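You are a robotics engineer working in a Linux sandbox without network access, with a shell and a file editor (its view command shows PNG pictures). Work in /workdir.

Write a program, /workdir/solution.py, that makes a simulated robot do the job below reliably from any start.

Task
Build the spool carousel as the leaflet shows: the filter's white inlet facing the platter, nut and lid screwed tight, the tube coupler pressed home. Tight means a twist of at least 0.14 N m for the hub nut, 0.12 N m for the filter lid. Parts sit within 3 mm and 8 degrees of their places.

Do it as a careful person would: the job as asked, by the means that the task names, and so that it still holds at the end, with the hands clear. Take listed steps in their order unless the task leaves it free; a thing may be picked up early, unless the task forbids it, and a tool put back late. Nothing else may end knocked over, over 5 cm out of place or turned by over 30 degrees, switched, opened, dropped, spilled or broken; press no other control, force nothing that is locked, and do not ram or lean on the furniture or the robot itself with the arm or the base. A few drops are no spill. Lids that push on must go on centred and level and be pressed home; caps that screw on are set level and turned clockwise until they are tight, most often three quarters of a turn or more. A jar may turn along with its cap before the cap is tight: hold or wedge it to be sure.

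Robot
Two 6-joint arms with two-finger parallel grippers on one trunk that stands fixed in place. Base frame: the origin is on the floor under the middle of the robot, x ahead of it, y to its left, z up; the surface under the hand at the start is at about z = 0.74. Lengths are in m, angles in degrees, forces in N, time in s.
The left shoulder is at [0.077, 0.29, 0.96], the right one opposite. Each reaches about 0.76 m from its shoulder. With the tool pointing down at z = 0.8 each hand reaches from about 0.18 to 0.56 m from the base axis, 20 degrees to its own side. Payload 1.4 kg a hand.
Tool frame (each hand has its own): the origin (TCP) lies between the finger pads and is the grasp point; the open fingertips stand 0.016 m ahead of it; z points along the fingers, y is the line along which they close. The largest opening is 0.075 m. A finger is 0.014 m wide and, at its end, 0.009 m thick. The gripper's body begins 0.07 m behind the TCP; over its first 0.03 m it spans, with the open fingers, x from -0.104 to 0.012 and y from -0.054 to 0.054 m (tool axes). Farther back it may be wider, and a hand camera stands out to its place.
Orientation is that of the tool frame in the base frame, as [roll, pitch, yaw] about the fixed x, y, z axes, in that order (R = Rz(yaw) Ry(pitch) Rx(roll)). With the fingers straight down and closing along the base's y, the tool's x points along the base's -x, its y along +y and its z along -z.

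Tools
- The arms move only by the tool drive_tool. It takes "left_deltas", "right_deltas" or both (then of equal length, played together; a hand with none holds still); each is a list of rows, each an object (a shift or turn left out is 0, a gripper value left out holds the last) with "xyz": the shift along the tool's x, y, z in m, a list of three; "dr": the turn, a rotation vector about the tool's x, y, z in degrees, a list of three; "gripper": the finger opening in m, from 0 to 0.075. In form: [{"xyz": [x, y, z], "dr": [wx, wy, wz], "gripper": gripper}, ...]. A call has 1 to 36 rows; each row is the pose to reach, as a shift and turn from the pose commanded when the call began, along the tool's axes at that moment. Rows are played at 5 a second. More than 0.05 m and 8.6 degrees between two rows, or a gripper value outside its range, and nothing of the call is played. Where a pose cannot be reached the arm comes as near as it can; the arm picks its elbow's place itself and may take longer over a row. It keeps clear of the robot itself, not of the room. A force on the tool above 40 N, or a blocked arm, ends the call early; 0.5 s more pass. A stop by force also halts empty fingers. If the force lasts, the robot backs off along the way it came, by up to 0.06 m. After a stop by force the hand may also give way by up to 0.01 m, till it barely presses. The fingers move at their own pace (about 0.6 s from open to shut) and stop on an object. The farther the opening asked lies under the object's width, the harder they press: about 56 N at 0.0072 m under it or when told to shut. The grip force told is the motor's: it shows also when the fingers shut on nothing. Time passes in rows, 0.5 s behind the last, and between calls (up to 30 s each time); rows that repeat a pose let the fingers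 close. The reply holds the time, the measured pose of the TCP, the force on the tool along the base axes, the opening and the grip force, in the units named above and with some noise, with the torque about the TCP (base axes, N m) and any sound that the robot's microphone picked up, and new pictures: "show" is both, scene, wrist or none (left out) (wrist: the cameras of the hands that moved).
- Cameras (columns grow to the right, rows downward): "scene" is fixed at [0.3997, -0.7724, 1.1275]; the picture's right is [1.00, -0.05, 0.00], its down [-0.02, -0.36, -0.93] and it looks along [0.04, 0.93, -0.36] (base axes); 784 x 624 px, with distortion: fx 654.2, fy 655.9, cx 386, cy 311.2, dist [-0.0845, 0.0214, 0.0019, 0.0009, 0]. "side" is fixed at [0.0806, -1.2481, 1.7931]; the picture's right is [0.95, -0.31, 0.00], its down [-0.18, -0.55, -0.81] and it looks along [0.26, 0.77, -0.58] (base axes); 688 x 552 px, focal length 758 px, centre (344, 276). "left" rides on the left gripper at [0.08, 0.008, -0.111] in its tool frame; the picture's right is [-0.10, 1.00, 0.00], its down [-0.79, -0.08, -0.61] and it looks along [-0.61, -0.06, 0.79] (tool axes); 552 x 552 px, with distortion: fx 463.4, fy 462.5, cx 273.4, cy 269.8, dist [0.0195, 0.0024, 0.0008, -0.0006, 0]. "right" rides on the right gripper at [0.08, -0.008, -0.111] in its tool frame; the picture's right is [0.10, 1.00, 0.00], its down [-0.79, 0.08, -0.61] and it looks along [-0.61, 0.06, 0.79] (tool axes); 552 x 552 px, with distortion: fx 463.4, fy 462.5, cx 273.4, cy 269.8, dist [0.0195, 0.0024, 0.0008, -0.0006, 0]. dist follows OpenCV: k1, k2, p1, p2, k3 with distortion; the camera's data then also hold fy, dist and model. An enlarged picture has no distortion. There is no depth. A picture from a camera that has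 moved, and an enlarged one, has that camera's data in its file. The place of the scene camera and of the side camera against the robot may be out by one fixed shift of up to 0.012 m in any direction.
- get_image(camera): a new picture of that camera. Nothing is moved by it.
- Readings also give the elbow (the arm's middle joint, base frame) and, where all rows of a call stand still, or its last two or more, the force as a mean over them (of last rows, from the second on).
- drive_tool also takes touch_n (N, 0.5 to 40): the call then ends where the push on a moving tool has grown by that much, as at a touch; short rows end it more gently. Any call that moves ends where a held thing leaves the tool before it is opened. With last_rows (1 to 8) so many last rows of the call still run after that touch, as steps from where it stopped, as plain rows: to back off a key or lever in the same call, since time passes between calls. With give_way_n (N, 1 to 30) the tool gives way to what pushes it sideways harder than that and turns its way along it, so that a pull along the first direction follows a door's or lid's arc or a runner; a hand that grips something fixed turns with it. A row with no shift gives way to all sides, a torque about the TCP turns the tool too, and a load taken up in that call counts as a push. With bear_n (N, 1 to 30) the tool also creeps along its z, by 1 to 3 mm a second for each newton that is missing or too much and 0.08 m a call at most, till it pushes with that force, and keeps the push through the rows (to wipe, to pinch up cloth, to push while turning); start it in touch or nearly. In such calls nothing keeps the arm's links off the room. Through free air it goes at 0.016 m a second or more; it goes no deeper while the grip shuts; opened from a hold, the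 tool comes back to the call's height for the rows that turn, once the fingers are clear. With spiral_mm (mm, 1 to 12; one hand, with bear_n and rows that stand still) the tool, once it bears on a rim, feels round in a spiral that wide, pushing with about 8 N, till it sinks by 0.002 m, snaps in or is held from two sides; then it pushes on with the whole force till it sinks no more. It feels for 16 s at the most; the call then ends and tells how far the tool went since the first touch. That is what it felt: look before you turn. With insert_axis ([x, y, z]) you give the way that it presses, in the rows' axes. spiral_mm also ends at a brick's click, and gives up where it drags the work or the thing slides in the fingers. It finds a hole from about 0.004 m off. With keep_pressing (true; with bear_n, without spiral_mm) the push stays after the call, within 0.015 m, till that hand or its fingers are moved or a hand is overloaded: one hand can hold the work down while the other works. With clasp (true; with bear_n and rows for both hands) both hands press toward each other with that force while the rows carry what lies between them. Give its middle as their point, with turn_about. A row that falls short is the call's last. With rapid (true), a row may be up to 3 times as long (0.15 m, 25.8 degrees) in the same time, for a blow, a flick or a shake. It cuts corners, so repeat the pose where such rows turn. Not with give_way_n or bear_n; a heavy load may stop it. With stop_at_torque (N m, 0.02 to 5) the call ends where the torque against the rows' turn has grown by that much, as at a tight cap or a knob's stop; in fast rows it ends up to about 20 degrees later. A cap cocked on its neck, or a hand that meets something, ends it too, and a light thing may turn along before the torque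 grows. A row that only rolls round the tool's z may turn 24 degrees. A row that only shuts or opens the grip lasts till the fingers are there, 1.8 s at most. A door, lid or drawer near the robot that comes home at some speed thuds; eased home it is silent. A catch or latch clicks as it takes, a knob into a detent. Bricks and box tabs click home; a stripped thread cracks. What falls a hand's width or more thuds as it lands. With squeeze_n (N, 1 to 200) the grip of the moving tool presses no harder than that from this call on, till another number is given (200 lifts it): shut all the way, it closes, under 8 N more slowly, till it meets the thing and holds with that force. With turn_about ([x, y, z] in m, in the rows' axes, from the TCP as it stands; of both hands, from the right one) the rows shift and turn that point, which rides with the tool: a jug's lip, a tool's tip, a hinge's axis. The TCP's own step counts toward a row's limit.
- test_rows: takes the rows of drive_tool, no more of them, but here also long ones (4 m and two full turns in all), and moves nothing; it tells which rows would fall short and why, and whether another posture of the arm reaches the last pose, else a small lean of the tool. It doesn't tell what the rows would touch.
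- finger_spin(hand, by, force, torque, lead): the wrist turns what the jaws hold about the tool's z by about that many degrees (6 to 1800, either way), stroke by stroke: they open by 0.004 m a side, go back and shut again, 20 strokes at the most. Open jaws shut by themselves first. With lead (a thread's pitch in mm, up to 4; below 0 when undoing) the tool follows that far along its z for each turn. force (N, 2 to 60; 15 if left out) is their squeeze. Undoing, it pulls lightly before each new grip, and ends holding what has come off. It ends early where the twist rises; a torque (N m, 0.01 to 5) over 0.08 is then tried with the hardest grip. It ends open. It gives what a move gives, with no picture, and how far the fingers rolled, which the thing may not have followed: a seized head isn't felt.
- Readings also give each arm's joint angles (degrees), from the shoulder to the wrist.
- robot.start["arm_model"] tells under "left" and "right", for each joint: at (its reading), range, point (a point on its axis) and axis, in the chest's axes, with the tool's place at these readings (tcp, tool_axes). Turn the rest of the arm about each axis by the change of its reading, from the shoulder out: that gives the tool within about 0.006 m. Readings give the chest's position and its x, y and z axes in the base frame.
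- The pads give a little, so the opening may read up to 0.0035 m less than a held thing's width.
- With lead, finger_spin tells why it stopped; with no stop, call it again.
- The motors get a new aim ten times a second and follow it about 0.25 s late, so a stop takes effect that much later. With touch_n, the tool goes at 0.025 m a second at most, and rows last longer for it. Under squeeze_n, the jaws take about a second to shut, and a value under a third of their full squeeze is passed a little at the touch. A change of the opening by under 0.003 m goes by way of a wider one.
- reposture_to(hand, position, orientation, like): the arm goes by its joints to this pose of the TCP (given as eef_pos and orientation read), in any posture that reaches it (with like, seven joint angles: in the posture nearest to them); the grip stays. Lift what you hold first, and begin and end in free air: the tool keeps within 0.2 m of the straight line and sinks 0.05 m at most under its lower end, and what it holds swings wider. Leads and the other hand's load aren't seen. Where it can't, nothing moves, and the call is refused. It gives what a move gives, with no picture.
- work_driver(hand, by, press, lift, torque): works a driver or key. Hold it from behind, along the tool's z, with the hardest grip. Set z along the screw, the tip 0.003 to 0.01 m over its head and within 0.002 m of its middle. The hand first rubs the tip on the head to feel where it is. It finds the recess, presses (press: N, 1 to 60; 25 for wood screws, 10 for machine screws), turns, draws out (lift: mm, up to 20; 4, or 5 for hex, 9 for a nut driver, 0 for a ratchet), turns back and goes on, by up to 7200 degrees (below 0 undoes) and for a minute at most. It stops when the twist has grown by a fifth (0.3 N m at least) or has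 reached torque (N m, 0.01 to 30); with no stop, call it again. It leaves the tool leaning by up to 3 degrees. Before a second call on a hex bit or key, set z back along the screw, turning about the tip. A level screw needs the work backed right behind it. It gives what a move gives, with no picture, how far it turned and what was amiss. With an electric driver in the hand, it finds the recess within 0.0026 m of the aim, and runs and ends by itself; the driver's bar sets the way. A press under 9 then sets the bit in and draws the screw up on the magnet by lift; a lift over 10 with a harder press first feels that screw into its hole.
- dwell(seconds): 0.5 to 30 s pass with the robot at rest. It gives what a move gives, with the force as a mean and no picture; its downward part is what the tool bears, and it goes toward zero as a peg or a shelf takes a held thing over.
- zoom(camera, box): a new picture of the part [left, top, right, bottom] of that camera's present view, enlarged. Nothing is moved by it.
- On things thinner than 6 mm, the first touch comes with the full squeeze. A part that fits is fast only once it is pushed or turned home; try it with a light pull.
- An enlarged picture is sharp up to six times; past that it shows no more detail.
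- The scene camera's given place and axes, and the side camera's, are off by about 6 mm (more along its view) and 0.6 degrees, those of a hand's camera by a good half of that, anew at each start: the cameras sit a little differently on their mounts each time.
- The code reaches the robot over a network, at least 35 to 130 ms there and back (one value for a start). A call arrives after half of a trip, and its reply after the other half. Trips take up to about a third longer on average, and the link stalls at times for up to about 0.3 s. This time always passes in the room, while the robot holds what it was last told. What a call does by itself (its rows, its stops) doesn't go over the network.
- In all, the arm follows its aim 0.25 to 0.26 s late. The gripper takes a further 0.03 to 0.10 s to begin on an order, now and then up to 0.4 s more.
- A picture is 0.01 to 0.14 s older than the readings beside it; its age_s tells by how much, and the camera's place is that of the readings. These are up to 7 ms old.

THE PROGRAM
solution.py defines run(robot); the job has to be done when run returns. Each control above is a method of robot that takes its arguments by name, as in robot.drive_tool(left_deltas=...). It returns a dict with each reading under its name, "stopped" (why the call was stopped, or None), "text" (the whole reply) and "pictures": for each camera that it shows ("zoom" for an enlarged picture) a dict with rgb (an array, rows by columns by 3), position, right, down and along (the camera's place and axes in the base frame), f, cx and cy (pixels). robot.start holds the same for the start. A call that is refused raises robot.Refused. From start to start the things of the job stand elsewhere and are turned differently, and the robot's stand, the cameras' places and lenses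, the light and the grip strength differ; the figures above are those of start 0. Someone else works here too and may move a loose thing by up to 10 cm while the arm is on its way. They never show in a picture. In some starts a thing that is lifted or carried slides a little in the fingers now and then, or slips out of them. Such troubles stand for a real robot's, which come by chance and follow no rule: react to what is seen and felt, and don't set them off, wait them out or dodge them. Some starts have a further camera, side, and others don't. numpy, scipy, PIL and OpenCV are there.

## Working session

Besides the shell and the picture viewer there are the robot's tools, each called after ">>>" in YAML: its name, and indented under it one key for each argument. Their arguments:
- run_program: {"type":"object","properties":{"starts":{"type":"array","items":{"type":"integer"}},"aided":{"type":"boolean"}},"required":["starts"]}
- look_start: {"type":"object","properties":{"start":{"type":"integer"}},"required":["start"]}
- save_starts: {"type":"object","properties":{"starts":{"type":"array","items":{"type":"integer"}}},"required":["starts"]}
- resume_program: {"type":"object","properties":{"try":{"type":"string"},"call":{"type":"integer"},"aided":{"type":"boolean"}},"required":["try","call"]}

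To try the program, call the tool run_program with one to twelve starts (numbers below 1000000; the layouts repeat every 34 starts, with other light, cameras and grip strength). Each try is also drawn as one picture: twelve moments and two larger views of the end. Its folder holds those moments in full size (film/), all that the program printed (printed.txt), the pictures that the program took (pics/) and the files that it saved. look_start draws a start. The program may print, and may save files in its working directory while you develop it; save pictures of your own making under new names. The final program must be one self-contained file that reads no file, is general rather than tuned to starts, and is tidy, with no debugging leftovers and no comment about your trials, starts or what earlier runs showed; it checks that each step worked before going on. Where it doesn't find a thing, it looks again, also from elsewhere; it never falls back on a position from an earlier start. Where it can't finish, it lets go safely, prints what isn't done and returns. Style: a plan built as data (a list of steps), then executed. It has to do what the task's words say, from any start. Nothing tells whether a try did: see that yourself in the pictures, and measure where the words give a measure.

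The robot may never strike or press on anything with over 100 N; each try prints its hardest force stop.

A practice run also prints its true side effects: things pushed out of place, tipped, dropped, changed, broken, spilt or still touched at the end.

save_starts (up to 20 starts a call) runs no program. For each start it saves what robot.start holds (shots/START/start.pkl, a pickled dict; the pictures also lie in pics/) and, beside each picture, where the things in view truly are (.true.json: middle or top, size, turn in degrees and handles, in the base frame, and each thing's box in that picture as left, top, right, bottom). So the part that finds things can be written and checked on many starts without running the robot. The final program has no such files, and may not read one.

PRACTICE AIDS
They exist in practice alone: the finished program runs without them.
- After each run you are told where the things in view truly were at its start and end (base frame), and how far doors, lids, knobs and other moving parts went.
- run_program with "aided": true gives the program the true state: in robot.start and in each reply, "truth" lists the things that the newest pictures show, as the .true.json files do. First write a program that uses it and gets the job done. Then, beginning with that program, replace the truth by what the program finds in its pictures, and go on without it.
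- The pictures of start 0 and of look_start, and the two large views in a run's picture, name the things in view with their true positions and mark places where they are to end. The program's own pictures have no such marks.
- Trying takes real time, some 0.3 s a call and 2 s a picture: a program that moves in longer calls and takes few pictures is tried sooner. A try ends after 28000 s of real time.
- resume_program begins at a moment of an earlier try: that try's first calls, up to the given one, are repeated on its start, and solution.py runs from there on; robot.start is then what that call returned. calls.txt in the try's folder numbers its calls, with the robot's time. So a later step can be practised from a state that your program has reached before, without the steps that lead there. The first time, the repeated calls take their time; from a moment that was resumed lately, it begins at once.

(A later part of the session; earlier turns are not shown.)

```bash
cd /workdir; cat src/h_room.py src/i_bench.py
```

```text
# ---------------------------------------------------------------------------------------------
# Keeping clear of things
# ---------------------------------------------------------------------------------------------

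def hull(opening):
    """Spheres (x, y, z, radius) that cover the hand and its camera, in the tool's frame."""
    half = opening / 2 / MM
    finger = [(x, y, z, 1) for x in (-6, 0, 6) for y in (1, 8) for z in (15, 7)]
    finger += [(x, 4.5, z, 5) for z, far in ((4, -14), (-4, -21), (-12, -28)) for x in np.arange(2, far, -7.0)]
    finger += [(x, y, z, 8) for z, far, ys in ((-24, -38, (7,)), (-36, -52, (8, 12)), (-48, -74, (8, 17)), (-58, -96, (8, 23)))
               for x in np.arange(0, far, -12.0) for y in ys]
    spheres = [(x, side * (half + y), z, r) for x, y, z, r in finger for side in (-1, 1)]
    spheres += [(x, y, -76, 15) for x in np.linspace(-92, 0, 5) for y in np.linspace(-42, 42, 5)]
    spheres += [(-48, 0, z, 42) for z in (-115, -160, -205, -245)] + [(x, 0, -130, 14) for x in (10, 30, 50)]
    return np.array(spheres + [(88, 0, -125, 28)]) * MM


def footprints(shape, T):
    """Upright, rounded boxes (x, y, angle, half length, half width, rounding, top) around a shape's solids."""
    boxes = []
    for solid in shape.solids:
        frame = T @ solid.frame
        corners = apply(frame, solid.corners())
        if isinstance(solid, Turned) and abs(frame[2, 2]) > 0.97:
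            boxes.append((*corners[:, :2].mean(0), 0, 0, 0, solid.radius, corners[:, 2].max()))
        else:
            centre, size, angle = cv2.minAreaRect(corners[:, :2].astype(np.float32))
            boxes.append((*centre, angle * DEG, size[0] / 2, size[1] / 2, 0, corners[:, 2].max()))
    return boxes


class Room:
    """What stands on and around the table: boxes that reach down to it, the leaning leaflet and the wall."""

    def __init__(self, boxes=(), leaflet=None, wall=0.42):
        self.boxes, self.leaflet, self.wall = np.array(list(boxes) + footprints(SHELF, np.eye(4))), leaflet, wall

    def distance(self, points):
        """How far points are from the nearest obstacle; distances over 0.1 may come out too large."""
        x, y, z = np.moveaxis(points, -1, 0)
        gaps = self.wall - y
        if self.leaflet is not None:
            sheet = SHAPES['leaflet'].solids[0]
            up, along, ahead = np.moveaxis(apply(inv(self.leaflet @ sheet.frame), points), -1, 0)
            low, high = sheet.points.min(0), sheet.points.max(0)
            gaps = np.minimum(gaps, np.maximum.reduce([ahead, up - high[0], along - high[1], low[1] - along]))
        low, high = np.array([x.min(), y.min(), z.min()]) - 0.1, np.array([x.max(), y.max()]) + 0.1
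        for cx, cy, angle, length, width, rounding, top in self.boxes.astype(points.dtype):
            reach = np.hypot(length, width) + rounding
            if top > low[2] and low[0] - reach < cx < high[0] + reach and low[1] - reach < cy < high[1] + reach:
                c, s = np.cos(angle), np.sin(angle)
                u, v = abs(c * (x - cx) + s * (y - cy)) - length, abs(c * (y - cy) - s * (x - cx)) - width
                aside = np.hypot(np.maximum(u, 0), np.maximum(v, 0)) + np.minimum(np.maximum(u, v), 0) - rounding
                above = z - top
                gap = np.hypot(np.maximum(aside, 0), np.maximum(above, 0)) + np.minimum(np.maximum(aside, above), 0)
                gaps = np.minimum(gaps, gap)
        return gaps

    def gaps(self, poses, spheres):
        """The distance from any obstacle of spheres that ride with each of some poses. Small ones may graze the table."""
        poses = np.asarray(poses, np.float32).reshape(-1, 4, 4)
        points = spheres[:, :3].astype(np.float32) @ poses[:, :3, :3].transpose(0, 2, 1) + poses[:, None, :3, 3]
        table = points[..., 2] - TABLE + np.where(spheres[:, 3] > 6 * MM, 0, 6 * MM)
        return np.minimum(self.distance(points), table) - spheres[:, 3]

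    def clearance(self, poses, spheres):
        return self.gaps(poses, spheres).min(1)


def bearing_of(arm, point):
    """The direction in which a point lies from an arm's shoulder."""
    return bearing(point - arm.chain.shoulder)


def above(arm, T, height):
    """A pose raised by `height` and, where the arm is too short for that, drawn in towards it."""
    inward = -polar(1.0, bearing_of(arm, T[:3, 3]), 0.0)
    poses = np.array([shifted(T, UP * height + inward * d) for d in np.arange(0, 0.1, 0.001)])
    room = arm.room(poses)
    good = room > min(2 * DEG, arm.room(T))
    return poses[good.argmax() if good.any() else room.argmax()]


def sweep(arm, start, end, step):
    """Poses along the straight line between two postures in joint space."""
    a, b = arm.true.inverse(start), arm.true.inverse(end)
    poses = [arm.true.forward(a + (b - a) * t) for t in np.linspace(0, 1, 7)]
    moves = np.array([difference(p, q) for p, q in zip(poses[1:], poses)])
    rows = 6 * max(np.linalg.norm(moves[:, :3], axis=1).max() / step, np.linalg.norm(moves[:, 3:], axis=1).max() / (8.8 * DEG))
    return [arm.true.forward(a + (b - a) * t) for t in eased(rows)]


def route(arm, end, room, spheres, step=0.045):
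    """A way to a pose: up as far as needed, across, and down."""
    start, best = arm.goal, None
    wanted = min(0.022, room.clearance([start, end], spheres).min() + 0.015)
    for level in min(start[2, 3], end[2, 3]) + np.arange(0, 0.26, 0.02):
        up, down = (max(level - T[2, 3], 0) for T in (start, end))
        ends = np.array([above(arm, start, up), above(arm, end, down)])
        if arm.room(ends).min() < 0:
            continue
        across = sweep(arm, *ends, 0.015)
        gap = room.clearance(across, spheres).min()
        if best is None or gap > best[0] + MM:
            best = gap, up, down, ends
        if gap >= wanted:
            break
    if best is None or best[0] < 2 * MM:
        raise Trouble(f'no clear way for the {arm.name} arm')
    _, up, down, ends = best
    rise = [above(arm, start, up * t) for t in eased(up / 0.035)] if up else []
    sink = [above(arm, end, down * (1 - t)) for t in eased(down / 0.03)] if down else []
    return rise + sweep(arm, *ends, step) + sink


def viewpoints(arm, point, room, distances):
    """Tool poses from which the camera sees a point well clear of the fingers."""
    poses = [tool_pose((0, 0, 0), bearing_of(arm, point) + turn * DEG, pitch * DEG)
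             for turn, pitch in product(range(-90, 91, 15), range(-25, 45, 5))]
    sight = unit(np.array([0, -0.19, 1]))
    poses = np.array([shifted(T, point - apply(T @ arm.camera, sight * d)) for T in poses for d in distances])
    poses = poses[arm.room(poses) > 4 * DEG]
    if len(poses):
        behind_shelf = SHELF.solids[0].blocks((poses @ arm.camera)[:, :3, 3], point - [0.02, 0, 0])
        poses = poses[(room.clearance(poses, hull(WIDE_OPEN)) > 0.02) & ~behind_shelf]
    return poses


# ---------------------------------------------------------------------------------------------
# The bench: the arms, and what they have seen
# ---------------------------------------------------------------------------------------------

# Where the left hand goes to look over the table (x, y, z, yaw and pitch in degrees); the right one mirrors it.
SURVEY = [(0.22, 0.16, 0.95, 15, -20), (0.26, 0.08, 1.0, 30, 0), (0.26, 0.28, 1.0, 45, 0), (0.30, 0.28, 1.0, 75, 0),
          (0.50, 0.28, 0.95, 45, 10), (0.46, 0.28, 1.0, 15, 10), (0.46, 0.12, 0.95, -30, 10), (0.30, 0.16, 1.0, -60, 10)]
# Until it has been seen, the table is taken to be covered with things, and with taller ones at the back.
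UNSEEN = [(0.45, 0, 0, 0.3, 0.6, 0, 0.84), (0.88, 0, 0, 0.3, 0.6, 0, 0.93), (0.93, 0, 0, 0.3, 0.6, 0, 1.01)]
CLOSE_BY = [3 * MM, 3 * MM, 0.3 * MM, 0.3 * DEG, 0.3 * DEG, 10 * DEG]


class Bench:
    """Keeps the poses of the things that are known; `built` lists those that are in their places."""

    def __init__(self, robot, plan):
        self.arms = [Arm(robot, 'left', 1), Arm(robot, 'right', -1)]
        self.counts = Counter(['leaflet', 'tray'] + [step.kind for step in plan])
        self.things, self.built, self.mistakes = [], [], []
        self.clutter, self.wall, self.area = UNSEEN, 0.42, None
        self.working = None

    def all(self, kind):
        return [t for t in self.things if t.kind == kind]

    def loose(self, kind):
        return [t for t in self.all(kind) if t not in self.built]

    @property
    def base(self):
        return self.built[0]

    def besides(self, *things):
        return [t for t in self.things if t not in things]

    # Getting about

    def nearest_first(self, point):
        return sorted(self.arms, key=lambda arm: np.linalg.norm(point - arm.chain.shoulder))

    def room(self, arm, *ignored):
        """What an arm must keep clear of."""
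        side = arm.chain.side
        body = [(0.07, 0.3 * side, 0, 0, 0, 0.06, 1.1), (0.2, -0.33 * side, 0, 0.2, 0.08, 0, 1.4)]
        boxes = [box for t in self.besides(*ignored) if t.kind != 'leaflet'
                 for box in footprints(t.shape, t.pose) if box[-1] > TABLE + 7.5 * MM]
        return Room(boxes + body + self.clutter, next((t.pose for t in self.all('leaflet')), None), self.wall)

    def go(self, arm, T, grip=None, load=None, show=True):
        """Takes an arm to a pose, with the other one out of its way."""
        if self.working is not arm:
            if self.working:
                self.park(self.working)
            arm.anchor()
        self.working = arm
        spheres = hull(max(arm.width, grip or 0))
        room = self.room(arm)
        if load:
            spheres, room = np.vstack([spheres, load.spheres]), self.room(arm, load.part)
        arm.follow(route(arm, T, room, spheres, 0.03 if load else 0.045), hold=2, grip=grip, show=show)

    def park(self, arm):
        self.go(arm, tool_pose([0.27, 0.33 * arm.chain.side, 1.05], 0, 14 * DEG), show=False)
        self.working = None

    def tour(self, arm, poses):
        """Pictures from those of some poses that an arm gets to."""
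        views = []
        for T in poses:
            with suppress(Trouble):
                self.go(arm, T, WIDE_OPEN)
                views.append(arm.look())
        return views

    def survey(self, arm, variant=0):
        """Pictures of an arm's half of the table; each variant looks from somewhat different places."""
        side, shift = arm.chain.side, (-1) ** variant * min(variant, 1) * np.array([0.02, 0.04, 0, 12, 0])
        return self.tour(arm, [tool_pose([x, y * side, z], yaw * side * DEG, pitch * DEG)
                               for x, y, z, yaw, pitch in SURVEY + shift])

    def circle(self, arm, point, count, distances=(0.22, 0.28, 0.35)):
        """Poses, as different as may be, from which an arm sees a point."""
        poses = viewpoints(arm, point, self.room(arm), distances)
        angles = arm.true.inverse(poses)
        easy = (angles[:, 1] > -15 * DEG) & (abs(angles[:, 5]) < 85 * DEG)
        poses, angles = poses[easy], angles[easy] * [2, 1.5, 1.5, 1.5, 2.5, 0.7]
        chosen = [np.linalg.norm(angles - angles.mean(0), axis=1).argmin()] if len(poses) else []
        while 0 < len(chosen) < count:
            chosen.append(np.linalg.norm(angles[:, None] - angles[chosen], axis=2).min(1).argmax())
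        return poses[chosen[:1] + sorted(chosen[1:], key=lambda i: angles[i, 5])]

    def looks(self, arm, point, count, distances, load=None):
        """Pictures of a point, for as long as they are asked for: from where the hand is, then from round about."""
        if arm is self.working:
            yield arm.look()
        for T in self.circle(arm, point, count, distances):
            self.go(arm, T, load=load)
            yield arm.look()

    # Getting to know the table

    def prepare(self):
        """Looks the table over, calibrates both arms on the base and finds the parts."""
        for arm in self.arms:
            self.park(arm)
        pictures, base = {arm: [] for arm in self.arms}, None
        for variant in range(3):
            for arm in self.arms:
                views = self.survey(arm, variant)
                balance_white(arm, views)
                find_mount(arm, views)
                pictures[arm] += [view.source for view in views]
            fits = [fit for arm in self.arms for source in pictures[arm] if (fit := find_base(arm.view(*source)))]
            if fits:
                base = max(fits, key=lambda fit: (fit.share - 0.45) * fit.seen).pose
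                break
        if base is None:
            raise Trouble('the base is not to be seen')
        self.things = [Thing('base', self.calibrate_both(on_table(base)))]
        self.built = self.things[:]
        views = [arm.view(*source) for arm in self.arms for source in pictures[arm]]
        self.take_stock(views)
        for variant in (1, 2):
            if self.missing():
                views += [view for arm in self.arms[::-1] for view in self.survey(arm, variant)]
                self.take_stock(views[-2 * len(SURVEY):])
        if not self.all('leaflet'):
            raise Trouble('the leaflet is not to be seen')
        places = np.array([t.middle[:2] for t in self.things if t.kind != 'leaflet'])
        beyond = (0.45, places[:, 1].min() - 0.4, 0, 0.4, 0.3, 0, TABLE + 0.085)
        self.wall, self.clutter, self.area = find_wall(views), find_clutter(views, self.things) + [beyond], ConvexHull(places)

    def calibrate_both(self, base):
        """Calibrates the arms in turn, till they agree on where the base is. Gives its pose."""
        for turn, arm in enumerate(self.arms[::-1] * 3):
            before, (base, seen) = base, self.calibrate_on(arm, base)
            log('  agree', step_text(base, before))  #DEV
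            if turn and apart(base, before) < 0.028 and abs(heading(inv(before) @ base)) < 4 * DEG:
                return calibrate(arm, seen, before, 1e-5)[0]
        raise Trouble('the arms do not agree on where the base is')

    def calibrate_on(self, arm, base):
        """Calibrates an arm on pictures of the base from all sides. Gives the base's pose and the sightings."""
        for distances in ((0.22, 0.28, 0.35), (0.25, 0.32), (0.24, 0.3, 0.38)):
            seen, misses = [], np.array([])
            for T in self.circle(arm, apply(base, [0.025, 0, 0]), 8, distances):
                for view in self.tour(arm, [T]):
                    fit = fit_base(view, [raised(base, z) @ spin(turn * DEG) for z in (0, 0.02, -0.02) for turn in (0, -6, 6, -12, 12)])
                    fit = fit if fit and fit.share > 0.74 else find_base(view)
                    if fit and fit.share > 0.74:
                        seen.append((view, fit))
                        base, misses = calibrate(arm, seen, on_table(seen[0][1].pose), 1)
            log(arm.name, 'calibration', misses.round(1), np.array([f.share for _, f in seen]))  #DEV
            if (misses < 3).sum() >= max(5, len(misses) - 2):
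                return base, seen
            base = on_table(seen[-1][1].pose) if seen else base
            arm.adjust(arm.USUAL)
        raise Trouble(f'the {arm.name} arm could not be calibrated')

    def missing(self):
        return [kind for kind in KINDS if len(self.all(kind)) < self.counts[kind]]

    def take_stock(self, views):
        """Searches pictures for whatever is missing. Mere glints, and places that have misled before, need a better score."""
        known = len(self.things)
        for kind in self.missing():
            for score, T in search(views, kind, self.things):
                thing = Thing(kind, T)
                doubts = (kind == 'ball') + sum(k == kind and np.linalg.norm(thing.middle - p) < 0.012 for k, p in self.mistakes)
                if doubts < 2 and score > 0.25 + 0.15 * doubts and kind in self.missing() and not taken(thing.middle, self.all(kind)):
                    self.things.append(thing)
                    log('found', kind, round(score, 2), T[:3, 3] / MM, 'lying' * int(T[2, 2] < 0.9))  #DEV
        for thing in reversed(self.things[known:]):
            if thing.kind == 'post' and thing.upright and self.all('tray'):
                thing.pose = raised(thing.pose, floor_under(thing.middle, self.things) - thing.pose[2, 3])
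            if thing.kind in ('post', 'tray'):
                thing.pose = refine(views, thing, self.things)

    def lose(self, part):
        """Forgets a part that is not where it was thought to be, and looks for it, unless it cannot have come off."""
        if part.wound < 200 and not part.fast:
            self.things.remove(part)
            self.mistakes.append((part.kind, part.middle))
            self.recover(part.kind, np.r_[part.middle[:2], TABLE])

    def recover(self, kind, point):
        """Looks for a part that has gone from a point: first round there, then all over the table."""
        arms, known = self.nearest_first(point), len(self.all(kind))
        self.take_stock(self.tour(arms[0], self.circle(arms[0], point, 3, (0.25, 0.3))))
        for variant, arm in product(range(3), arms):
            if len(self.all(kind)) == known:
                self.take_stock(self.survey(arm, variant))
        if len(self.all(kind)) == known:
            self.mistakes.clear()

    # Keeping track

    def shift(self, thing, T):
        """Takes a new pose for a thing; what is built moves with the base, and the balls with their cage."""
        for part in self.besides(thing):
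            if (part in self.built or part.wound > 0) and (thing is self.base or (thing.kind, part.kind) == ('cage', 'ball')):
                part.pose = T @ inv(thing.pose) @ part.pose
        thing.pose = T

    def track(self, view, thing, reach=0.014):
        """Brings a thing's pose up to date from a picture. Tells whether it was found near where it should be."""
        others = self.besides(thing)
        if thing.kind == 'ball':
            near = [(score, T) for score, T in glints(view, others) if apart(T, thing.pose) < reach]
            score, T = max(near, key=lambda pair: pair[0], default=(0.0, None))
        else:
            score, T = best_guess(view, thing.kind, [thing.pose], others, reach)
        if score > 0.4:
            self.shift(thing, T)
        return score > 0.4

    def track_around(self, view, point):
        """Brings up to date what lies round a point and shows well in a picture, unless it is too tall or long to judge."""
        for thing in self.besides(*self.built):
            near = np.linalg.norm(thing.middle - point) < 0.1 + thing.shape.radius
            if near and thing.kind not in ('leaflet', 'tray', 'post') and view.shows(apply(thing.pose, thing.shape.dots)).mean() > 0.7:
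                self.track(view, thing)

    def measure(self, arm, thing, guesses=None, spread=CLOSE_BY, reach=0.006, view=None, least=0.2):
        """Fits a thing to an enlarged picture. Gives the fit, or None if its edges and colours match less than `least`."""
        view = view or arm.zoom(thing.middle, thing.shape.size + reach + 0.002)
        shape, guesses = thing.shape, guesses or [thing.pose]
        ignored = self.all('tray') if thing.kind == 'post' else []
        others = in_the_way(view, shape, thing.pose, self.besides(thing, *ignored))
        if thing.kind == 'post' and guesses[0][2, 2] > 0.9 and guesses[0][2, 3] > TABLE + 3 * MM:
            shape = POST_IN_HOLDER
        view.confine(shape)
        tried = [pair for T in guesses for turn in shape.turns for pair in slides(view, shape, T @ spin(turn), reach, others, 4)]
        fit = best_fit(view, shape, tried, spread, others)
        if fit.share < 0.88 and shape.height > 4 * shape.radius:
            ahead = unit((thing.middle - view.eye) * [1, 1, 0])
            fit = fit_rod(view, shape, fit.pose, np.outer(np.linspace(-1, 1, 11), ahead * max(reach, 0.006)), spread, others, 0)
        if thing.kind == 'housing' and fit.share > 0.4 and thing not in self.built:
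            fit = best_turn(view, shape, fit, spread, others)
        colours = likeness(view, thing.kind, fit.pose, others)
        show(view, f'{thing.kind} {fit.share:.2f} {colours:.2f}', [(shape, fit.pose, others)])  #DEV
        log('  measure', thing.kind, f'{fit.share:.2f} {colours:.2f} {fit.seen:.0f}', step_text(fit.pose, thing.pose))  #DEV
        return fit if fit.share > 0.3 and colours > 0.5 and fit.share * colours > least and fit.seen > 10 else None

    def locate(self, arm, part, reach):
        """Measures where a loose part is, and in which of its ways it lies. If it isn't there, it is looked for."""
        view, rests = arm.zoom(part.middle, part.shape.size + reach + 0.002), KINDS[part.kind].rests
        best, margin = self.measure(arm, part, reach=reach, view=view), 0.25 if part.kind == 'post' else 0.08
        for rest in rests if len(rests) > 1 and (best is None or best.share < 0.85) else ():
            for score, T in sightings(view, part.kind, rest, self.besides(part)):
                fit = score > 0.2 and not taken(T[:3, 3], self.besides(part)) and self.measure(arm, part, [T], reach=0.003, view=view)
                if fit and fit.share > (best.share + margin if best else 0.5):
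                    best = fit
        if best is None:
            self.lose(part)
            raise Trouble(f'the {part.kind} was not where it had been seen')
        part.pose = best.pose

    def scrutinize(self, part):
        """Takes a close look at a loose part."""
        dots, others = apply(part.pose, part.shape.dots), models(t for t in self.things if t.top > part.top)
        for arm in self.nearest_first(part.middle):
            poses = sorted(self.circle(arm, part.middle, 8, (0.18, 0.22, 0.28)),
                           key=lambda T: round(hidden(dots, (T @ arm.camera)[:3, 3], others).mean(), 1))
            for view in self.tour(arm, poses[:1]):
                self.track_around(view, part.middle)
                return self.locate(arm, part, 0.01)
        self.lose(part)
        raise Trouble(f'the {part.kind} cannot be seen from close by')
```

```bash
cd /workdir; cat src/j_grasps.py src/k_handling.py
```

```text
# ---------------------------------------------------------------------------------------------
# Choosing how to hold a part
# ---------------------------------------------------------------------------------------------

YAWS = np.arange(0, 360, 10)
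PAD = np.array([0, 0, 11 * MM])
HOVER = 22 * MM
AWKWARD = 7.0


@dataclass(frozen=True)
class Seat:
    """Where a part is to go. It may be turned there by any multiple of `turns` degrees.

    It begins to engage `entry` above its pose, and the fingers let go of it `drop` above it.
    """
    pose: np.ndarray
    turns: int = 10
    entry: float = 0.0
    drop: float = 0.0
    stroke: int = 0


def grasps(part, things):
    """Tool poses in a part's frame, by pitch and yaw. The part's axis runs through PAD."""
    tips = KINDS[part.kind].tips * MM
    if part.upright:
        pitches, tips = np.r_[-20:46:5], max(tips, floor_under(part.middle, things) - part.pose[2, 3] - 1.5 * MM)
    else:
        pitches = np.r_[-80:-40:5, 45:81:5]
    heights = tips + 5 * MM * np.cos(pitches * DEG) + 6 * MM * abs(np.sin(pitches * DEG))
    if part.kind == 'ball':
        caged = any(t.kind == 'cage' and apart(t.pose, part.pose) < t.shape.radius + 0.01 for t in things)
        heights[:] = part.shape.radius + 3.5 * MM * caged
    row = [tool_pose(UP * height, 0, pitch * DEG) @ pose(p=-PAD) for height, pitch in zip(heights, pitches)]
    return np.array([spin(yaw * DEG) for yaw in YAWS]) @ np.array(row)[:, None]


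def either_end(part):
    """The frames, in its own, that a part may be given: of a lying felt either end may become the top."""
    reversed_frame = pose(np.diag([1.0, -1.0, -1.0]), UP * part.shape.height)
    return [np.eye(4)] + [reversed_frame] * (part.kind == 'felt' and not part.upright)


def shortfall(value, enough):
    return np.maximum(1 - value / enough, 0) ** 2


def effort(arm, poses, room, opening, lift, fussiness):
    """How awkward each of some tool poses is; infinite where the hand cannot get down to it from `lift` above.

    `fussiness` is how much it matters that the camera looks down steeply, which makes it judge distances well.
    """
    T = poses.reshape(-1, 4, 4)
    reach = np.minimum(arm.room(T), arm.room(pose(p=UP * lift) @ T))
    costs, within = np.full(len(T), np.inf), reach > 3 * DEG
    if within.any():
        T, eye, spheres = T[within], arm.camera[:3, 3], hull(opening)
        gaps = room.gaps(T, spheres)
        fingers, body = (gaps[:, chosen].min(1) for chosen in (spheres[:, 3] < 6 * MM, spheres[:, 3] > 6 * MM))
        sight = room.clearance(T, np.c_[np.linspace(0.25 * eye, eye, 12), np.full(12, 7 * MM)])
        slant = np.arccos(T[:, 2, :3] @ unit(eye - PAD))
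        q = arm.true.inverse(T)
        costs[within] = (3 * shortfall(reach[within], 20 * DEG) + 5 * shortfall(fingers, 7 * MM) + 3 * shortfall(body, 22 * MM)
                         + 3 * (sight < 0) + fussiness * (np.maximum(slant - 30 * DEG, 0) / (20 * DEG)) ** 2
                         + 0.3 / np.tan(np.minimum(q[:, 2] - 14 * DEG, 90 * DEG)) ** 2
                         + 0.2 * q[:, 5] ** 2 + 4 * np.minimum(q[:, 1], 0) ** 2 + 0.5 * np.arccos(-T[:, 2, 2].clip(-1, 1)) ** 2
                         + np.where((fingers > 0.5 * MM) & (body > 4 * MM), 0, np.inf))
    return costs.reshape(poses.shape[:-2])


def taking_effort(arm, kind, poses, room):
    """The effort of taking a part with the tool at each pose of a table."""
    allowed = np.isin(YAWS, KINDS[kind].sides) & (abs(poses[..., 2, 1]) < 0.18) & (poses[..., 2, 2] < -0.6)
    costs = np.full(allowed.shape, np.inf)
    costs[allowed] = effort(arm, poses[allowed], room, KINDS[kind].opening, 0.025, 0.3)
    return costs + 30 * poses[..., 2, 1] ** 2


def putting_effort(arm, kind, table, seat, room):
    """The effort of putting a part in its seat with the tool at each pose of a table, and of turning it there."""
    costs = effort(arm, raised(seat.pose, seat.drop) @ table, room, KINDS[kind].width * MM + 8 * MM,
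                   seat.entry - seat.drop + HOVER, 1.0 if seat.entry else 0.1)
    return np.mean([np.roll(costs, k, -1) for k in range(seat.stroke // 10 + 1)], 0)


def best_turned(costs, turns):
    """For each grasp the least cost, if the part may be turned by multiples of `turns` degrees."""
    return np.min([np.roll(costs, turn // 10, -1) for turn in range(0, 360, turns)], 0)


def unlike(poses, T):
    """Roughly the angle by which each of some poses is turned from T."""
    return np.linalg.norm(poses[..., :3, :3] - T[:3, :3], axis=(-2, -1))


# ---------------------------------------------------------------------------------------------
# Taking parts up and setting them down
# ---------------------------------------------------------------------------------------------

class Misfit(Trouble):
    """The load cannot go to its seat the way it is held."""


@dataclass(eq=False)
class Load:
    """A part in a hand. In the tool's frame, `held` is its pose as last seen and `expected` as known otherwise;
    `felt` tells that its height there has been found by touch."""
    arm: Arm
    part: Thing
    held: np.ndarray
    expected: np.ndarray
    width: float
    felt: bool = False

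    @property
    def spheres(self):
        dots = apply(self.held, self.part.shape.dots[::4])
        return np.c_[dots, np.full(len(dots), 2 * MM)]

    @property
    def gone(self):
        return self.arm.width < self.width - 0.005

    def update(self):
        self.part.pose = self.arm.pose @ self.held

    def feel(self):
        """Checks that the part is still in the fingers."""
        self.update()
        if self.gone:
            raise Trouble(f'the {self.part.kind} slipped out of the fingers')

    def height(self, T):
        """How far the part is above where it would be with the tool at T."""
        return self.arm.error(T, self.held[:3, 3])[2]

    def push(self, path, force):
        """Moves along a path, at the height at which the part is now, while pushing it down."""
        push, height = -UP * force, self.height(path[0])
        torque = np.cross(path[-1][:3, :3] @ self.held[:3, 3], push)
        self.arm.follow([raised(T, height) for T in path], hold=1, free=False, wrench=np.r_[push, torque])
        self.part.fast |= 'snap' in str(self.arm.reply.get('heard'))


class Handler(Bench):
    """Takes parts up, carries them and sets them down."""

    def __init__(self, robot, plan):
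        super().__init__(robot, plan)
        self.load, self.tried = None, []

    def choose(self, part, seat, arms, near=None):
        """The (cost, arm, grasp) that best takes a part to a seat; `near` is a tool pose to keep to."""
        table, options = grasps(part, self.besides(part)), []
        for arm, end in product(arms, either_end(part)):
            poses, room = part.pose @ end @ table, self.room(arm, part)
            costs = taking_effort(arm, part.kind, poses, room)
            rows = np.isfinite(costs).any(1)
            if part.kind == 'ball':
                costs += putting_effort(arm, part.kind, grasps(part, []), seat, room).min()
            else:
                costs[rows] += best_turned(putting_effort(arm, part.kind, table[rows], seat, room), seat.turns)
            for tried_arm, T in self.tried:
                if tried_arm is arm and np.linalg.norm(T[:3, 3] - part.middle) < 0.05:
                    costs += 3 * np.exp(-4 * unlike(poses, T) ** 2)
            change = 0 if near is None else 3 * np.minimum(unlike(poses, near), 0.5)
            best = np.unravel_index((costs + change).argmin(), costs.shape)
            options.append((costs[best], arm, end @ table[best]))
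        return min(options, key=lambda option: option[0])

    def over(self, arm, part, grasp, gap):
        """The tool's pose for a grasp, raised till the fingertips are `gap` above the part and what it sits on."""
        T = part.pose @ grasp
        return above(arm, T, self.top_at(part.pose, 0.01) + gap - apply(T, FINGERTIPS)[:, 2].min())

    def top_at(self, T, radius):
        """The height of the highest thing that stands within some radius of a pose."""
        return max((t.top for t in self.things if apart(t.pose, T) < radius and t.kind not in ('leaflet', 'tray')), default=TABLE)

    def approach(self, part, seat, arm, grasp):
        """Brings the open fingers just over a part. Gives the grasp, now chosen from close by, that takes it to a seat."""
        opening = KINDS[part.kind].opening
        T, room = self.over(arm, part, grasp, 0.025), self.room(arm)
        lookouts = [above(arm, T, height) for height in np.arange(0, 0.1, 0.01)]
        self.go(arm, lookouts[(room.clearance(lookouts, hull(WIDE_OPEN)) > 0.012).argmax()], WIDE_OPEN)
        self.track_around(arm.look(), part.middle)
        for reach in (0.01, 0.003):
            self.locate(arm, part, reach)
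            cost, _, grasp = self.choose(part, seat, [arm], arm.goal)
            log('  grasp', f'{cost:.2f}', tool_text(part.pose @ grasp))  #DEV
            if cost == np.inf:
                raise Trouble(f'there is no room to take the {part.kind}')
            if arm.width > opening + 0.003:
                arm.grip(opening)
            T = self.over(arm, part, grasp, 0.006)
            change = difference(T, arm.goal)
            if np.linalg.norm(change[3:]) > 12 * DEG:
                self.go(arm, T, show=False)
            elif np.linalg.norm(change[:3]) > 3 * MM or np.linalg.norm(change[3:]) > 3 * DEG:
                arm.glide(T, 0.015, hold=1)
        return grasp

    def seize(self, part, seat, arm, grasp):
        """Shuts the fingers on a part, in such a way that it can go to a seat."""
        kind, grasp = KINDS[part.kind], self.approach(part, seat, arm, grasp)
        T = part.pose @ grasp
        self.tried.append((arm, T))
        for tolerance in (3, 4, 5):
            arm.descend(T, 1.2 * MM, PAD)
            log('  down', arm.error(T, PAD) / MM, 'q3 %.0f' % (arm.q[2] / DEG))  #DEV
            if np.linalg.norm(arm.error(T, PAD)[:2]) > tolerance * MM:
                continue
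            before = arm.pose
            arm.grip(0, squeeze_n=kind.squeeze)
            log('  shut', f'{arm.width / MM:.1f}', arm.reading('gripper_force'), arm.error(T, PAD) / MM)  #DEV
            gripped = -4 < arm.width / MM - kind.width < 1.5
            if gripped and arm.error(T, PAD)[2] < kind.slack * MM:
                held = inv(nudged(before, difference(arm.pose, before) * 0.7)) @ part.pose @ either_end(part)[int(grasp[2, 2] > 0)]
                held = pose(swing(held[:3, 2], held[:3, 2] * [1, 0, 1]) @ held[:3, :3], held[:3, 3] * [1, 0, 1])
                self.load = Load(arm, part, held, held, arm.width)
                return
            arm.grip(kind.opening)
            if not gripped:
                break
        raise Trouble(f'the fingers did not get hold of the {part.kind}')

    def lift(self):
        arm = self.load.arm
        arm.follow([above(arm, arm.goal, 0.035 * t) for t in eased(3)], hold=1, free=False)
        self.load.feel()

    def sight_load(self, view):
        """Measures how the load sits in the fingers; it may have slid or tipped in them."""
        load = self.load
        load.update()
        part, shape, across = load.part, load.part.shape, unit(view.tool[:3, 1] * [1, 1, 0])
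        others, expected = in_the_way(view, shape, part.pose, self.besides(part)), view.tool @ load.expected
        axes, pad = np.kron(np.eye(2), np.c_[np.cross(across, UP), across, UP]), apply(view.tool, PAD)
        freedom = lever(expected[:3, 3] - pad) @ axes * np.repeat([MM, DEG], 3)
        firm, loose = (freedom * np.square(spread) @ freedom.T for spread in ([0.8, 0.4, 0.6, 0.6, 1.5, 3], [2.5, 0.4, 4, 1, 6, 4]))
        tried = [slide(view, shape, part.pose @ spin(turn), 0.003, others) for turn in shape.turns if abs(turn) < 7 * DEG]
        fit = fit_edges([view], shape, max(tried, key=lambda pair: pair[1])[0], firm, 1.2 * MM, others, expected)
        moved = np.linalg.norm(fit.pose[:3, 3] - expected[:3, 3]) > 2.5 * MM
        log('  held', f'{fit.share:.2f} {fit.seen:.0f}', step_text(fit.pose, expected, axes))  #DEV
        if moved or fit.share < 0.8:
            if part.kind == 'post':
                shifts = [axes[:3, :3] @ [ahead * MM, 0, -sink * MM] for ahead, sink in product(range(-6, 7, 3), range(-6, 13, 2))]
                slid = fit_rod(view, shape, expected, shifts, loose, others, 0.04 if load.felt else 0.008)
            else:
                guesses = [nudged(pose(p=pad), axes @ [ahead * MM, 0, -sink * MM, 0, tilt * DEG, 0]) @ shifted(expected, -pad)
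                           for ahead, sink, tilt in product((-5, 0, 5), (-4, 0, 4, 8, 12), (-10, 0, 10))]
                slid = best_fit(view, shape, [slide(view, shape, T, 0.003, others) for T in guesses], loose, others, expected)
            log('  slid', f'{slid.share:.2f} {slid.seen:.0f}', step_text(slid.pose, expected, axes))  #DEV
            if slid.share > max(0.45, fit.share + (-0.02 if moved else 0.08)):
                fit, load.expected = slid, inv(view.tool) @ slid.pose
        if part.kind == 'housing' and (turned := best_turn(view, shape, fit, firm, others, 39)) is not fit:
            log('  slid', f'{turned.share:.2f} {turned.seen:.0f}', step_text(turned.pose, expected, axes), 'TURNED')  #DEV
            fit, load.expected = turned, inv(view.tool) @ turned.pose
        show(view, f'held {part.kind} {fit.share:.2f}', [(shape, fit.pose, others)])  #DEV
        if fit.share < 0.3:
            raise Misfit(f'the {part.kind} does not sit in the fingers as it should')
        load.held, part.pose = inv(view.tool) @ fit.pose, fit.pose

    def carry(self, seat):
        """Carries the load over a seat. Gives the turn about the seat's axis with which it is to go in."""
        load = self.load
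        arm, part, turns = load.arm, load.part, np.array([spin(yaw * DEG) for yaw in YAWS])
        room = self.room(arm, part)
        if part.kind == 'ball':
            table, middle = grasps(Thing('ball', seat.pose), []), part.shape.middle
            R = table[:, 0][putting_effort(arm, 'ball', table, seat, room).min(1).argmin()][:3, :3].T
            load.held = load.expected = pose(R, apply(load.held, middle) - R @ middle)
        costs = putting_effort(arm, part.kind, turns @ inv(load.held), replace(seat, drop=seat.drop + 1.5 * MM), room)
        costs[YAWS % seat.turns > 0] = np.inf
        if costs.min() == np.inf:
            raise Misfit(f'there is no room to put the {part.kind} down')
        turn = turns[costs.argmin()]
        nearby = [t.top for t in self.built if apart(t.pose, seat.pose) < 0.06]
        height = max([seat.entry + HOVER] + [top + 0.008 - seat.pose[2, 3] for top in nearby])
        T = above(arm, seat.pose @ turn @ inv(load.held), height)
        log('  put', f'{costs.min():.2f}', tool_text(T))  #DEV
        self.go(arm, T, load=load)
        load.feel()
        return turn

    def release(self):
        """Lets go of the load, opening as far as there is room, and lifts the hand clear of it."""
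        load, self.load = self.load, None
        arm, part = load.arm, load.part
        load.update()
        room, openings = self.room(arm, part), np.minimum((KINDS[part.kind].width + np.array([20, 14, 8])) * MM, WIDE_OPEN)
        gaps = np.array([room.clearance(arm.pose, hull(opening))[0] for opening in openings])
        arm.grip(openings[(gaps > min(4 * MM, gaps[-1] - 0.5 * MM)).argmax()])
        self.withdraw(arm, self.top_at(part.pose, 0.01))

    def withdraw(self, arm, height):
        """Lifts a hand straight up till its fingertips are above some height."""
        T = arm.pose
        rise = max(height + 0.012 - apply(T, [0, 0, 0.016])[2], 0.005)
        arm.follow([above(arm, T, rise * t) for t in eased(rise / 0.012)], hold=2, show=True)

    def free_seats(self, part):
        """Some free places on the table, among the other parts, where a part may be set down."""
        points = level_grid(0.02, bounds=((0.24, 0.58), (-0.36, 0.42))).reshape(-1, 3)
        points = points[(points[:, :2] @ self.area.equations[:, :2].T + self.area.equations[:, 2]).max(1) < 0.02]
        boxes = [box for t in self.besides(part) if t.kind != 'leaflet' for box in footprints(t.shape, t.pose)]
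        gaps = Room(boxes + self.clutter, self.all('leaflet')[0].pose, self.wall).distance(points) - part.shape.radius
        merit = np.minimum(gaps, 0.03 + 1.4 * part.shape.middle[2]) - 0.1 * np.linalg.norm(points[:, :2] - [0.38, 0], axis=1)
        seats = []
        for i in np.argsort(-merit):
            if gaps[i] > 0.012 and len(seats) < 6 and all(np.linalg.norm(points[i] - s.pose[:3, 3]) > 0.07 for s in seats):
                seats.append(Seat(pose(p=points[i])))
        return seats

    def set_down(self, seat):
        """Sets the load down on the table."""
        load = self.load
        arm, part = load.arm, load.part
        turn = self.carry(seat)
        with suppress(Misfit):
            self.sight_load(arm.zoom(part.middle, part.shape.size + 0.01))
        T = seat.pose @ turn @ inv(load.held)
        arm.glide(raised(T, 0.005), 0.01, hold=1)
        arm.glide(raised(T, -0.002), 0.003, hold=1, free=False)
        self.release()
        part.pose = shifted(seat.pose @ turn, (part.pose[:3, 3] - seat.pose[:3, 3]) * [1, 1, 0])

    def put_aside(self):
        """Sets the load down on any free place that the hand gets to."""
        for seat in self.free_seats(self.load.part):
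            with suppress(Misfit):
                return self.set_down(seat)
        raise Trouble(f'there is no free place for the {self.load.part.kind}')

    def ways(self, part, seat):
        """The (cost, arm, grasp, part, place) of each way to begin: directly, or by setting the part or a tall neighbour elsewhere."""
        tall = [t for t in self.besides(part, *self.built) if t.kind == 'post' and min(apart(t.pose, T) for T in (part.pose, seat.pose)) < 0.16]
        options = [(*self.choose(part, seat, self.arms), part, seat)]
        for mover in [part] + tall:
            was, places = mover.pose, self.free_seats(mover)
            if mover is part and (seat.turns == 360 or not part.upright):
                rest = shifted(was, -np.r_[part.middle[:2], floor_under(part.middle, self.things)])
                turned = [Seat(place.pose @ spin(turn * DEG) @ rest, 360) for place in places for turn in range(0, 360, 45)]
                places = turned if part.upright else places + turned
            for place in places:
                cost, arm, grasp = self.choose(mover, place, self.arms)
                if cost < options[0][0]:
                    mover.pose = place.pose
                    cost = 0.4 * cost + self.choose(part, seat, self.arms)[0] + {'washer': 10, 'post': 3}.get(mover.kind, 2)
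                    mover.pose = was
                    options.append((cost, arm, grasp, mover, place))
        return options

    def fetch(self, kind, seat):
        """Picks up a part for a seat; where that is awkward or out of reach, after a detour."""
        for _ in range(4):
            best = min(((*self.choose(part, seat, self.arms), part, seat) for part in self.loose(kind)), key=lambda option: option[0])
            if best[0] > AWKWARD:
                self.scrutinize(best[3])
                best = min(self.ways(best[3], seat), key=lambda option: option[0])
            cost, arm, grasp, part, place = best
            log(part.kind, arm.name, f'{cost:.2f}', tool_text(part.pose @ grasp), f'VIA {place.pose[:2, 3]}' * (place is not seat))  #DEV
            if cost == np.inf:
                raise Trouble(f'the {kind} is out of reach')
            self.seize(part, place, arm, grasp)
            self.lift()
            if place is seat:
                return
            self.set_down(place)
        raise Trouble(f'the {kind} could not be brought within reach')
```

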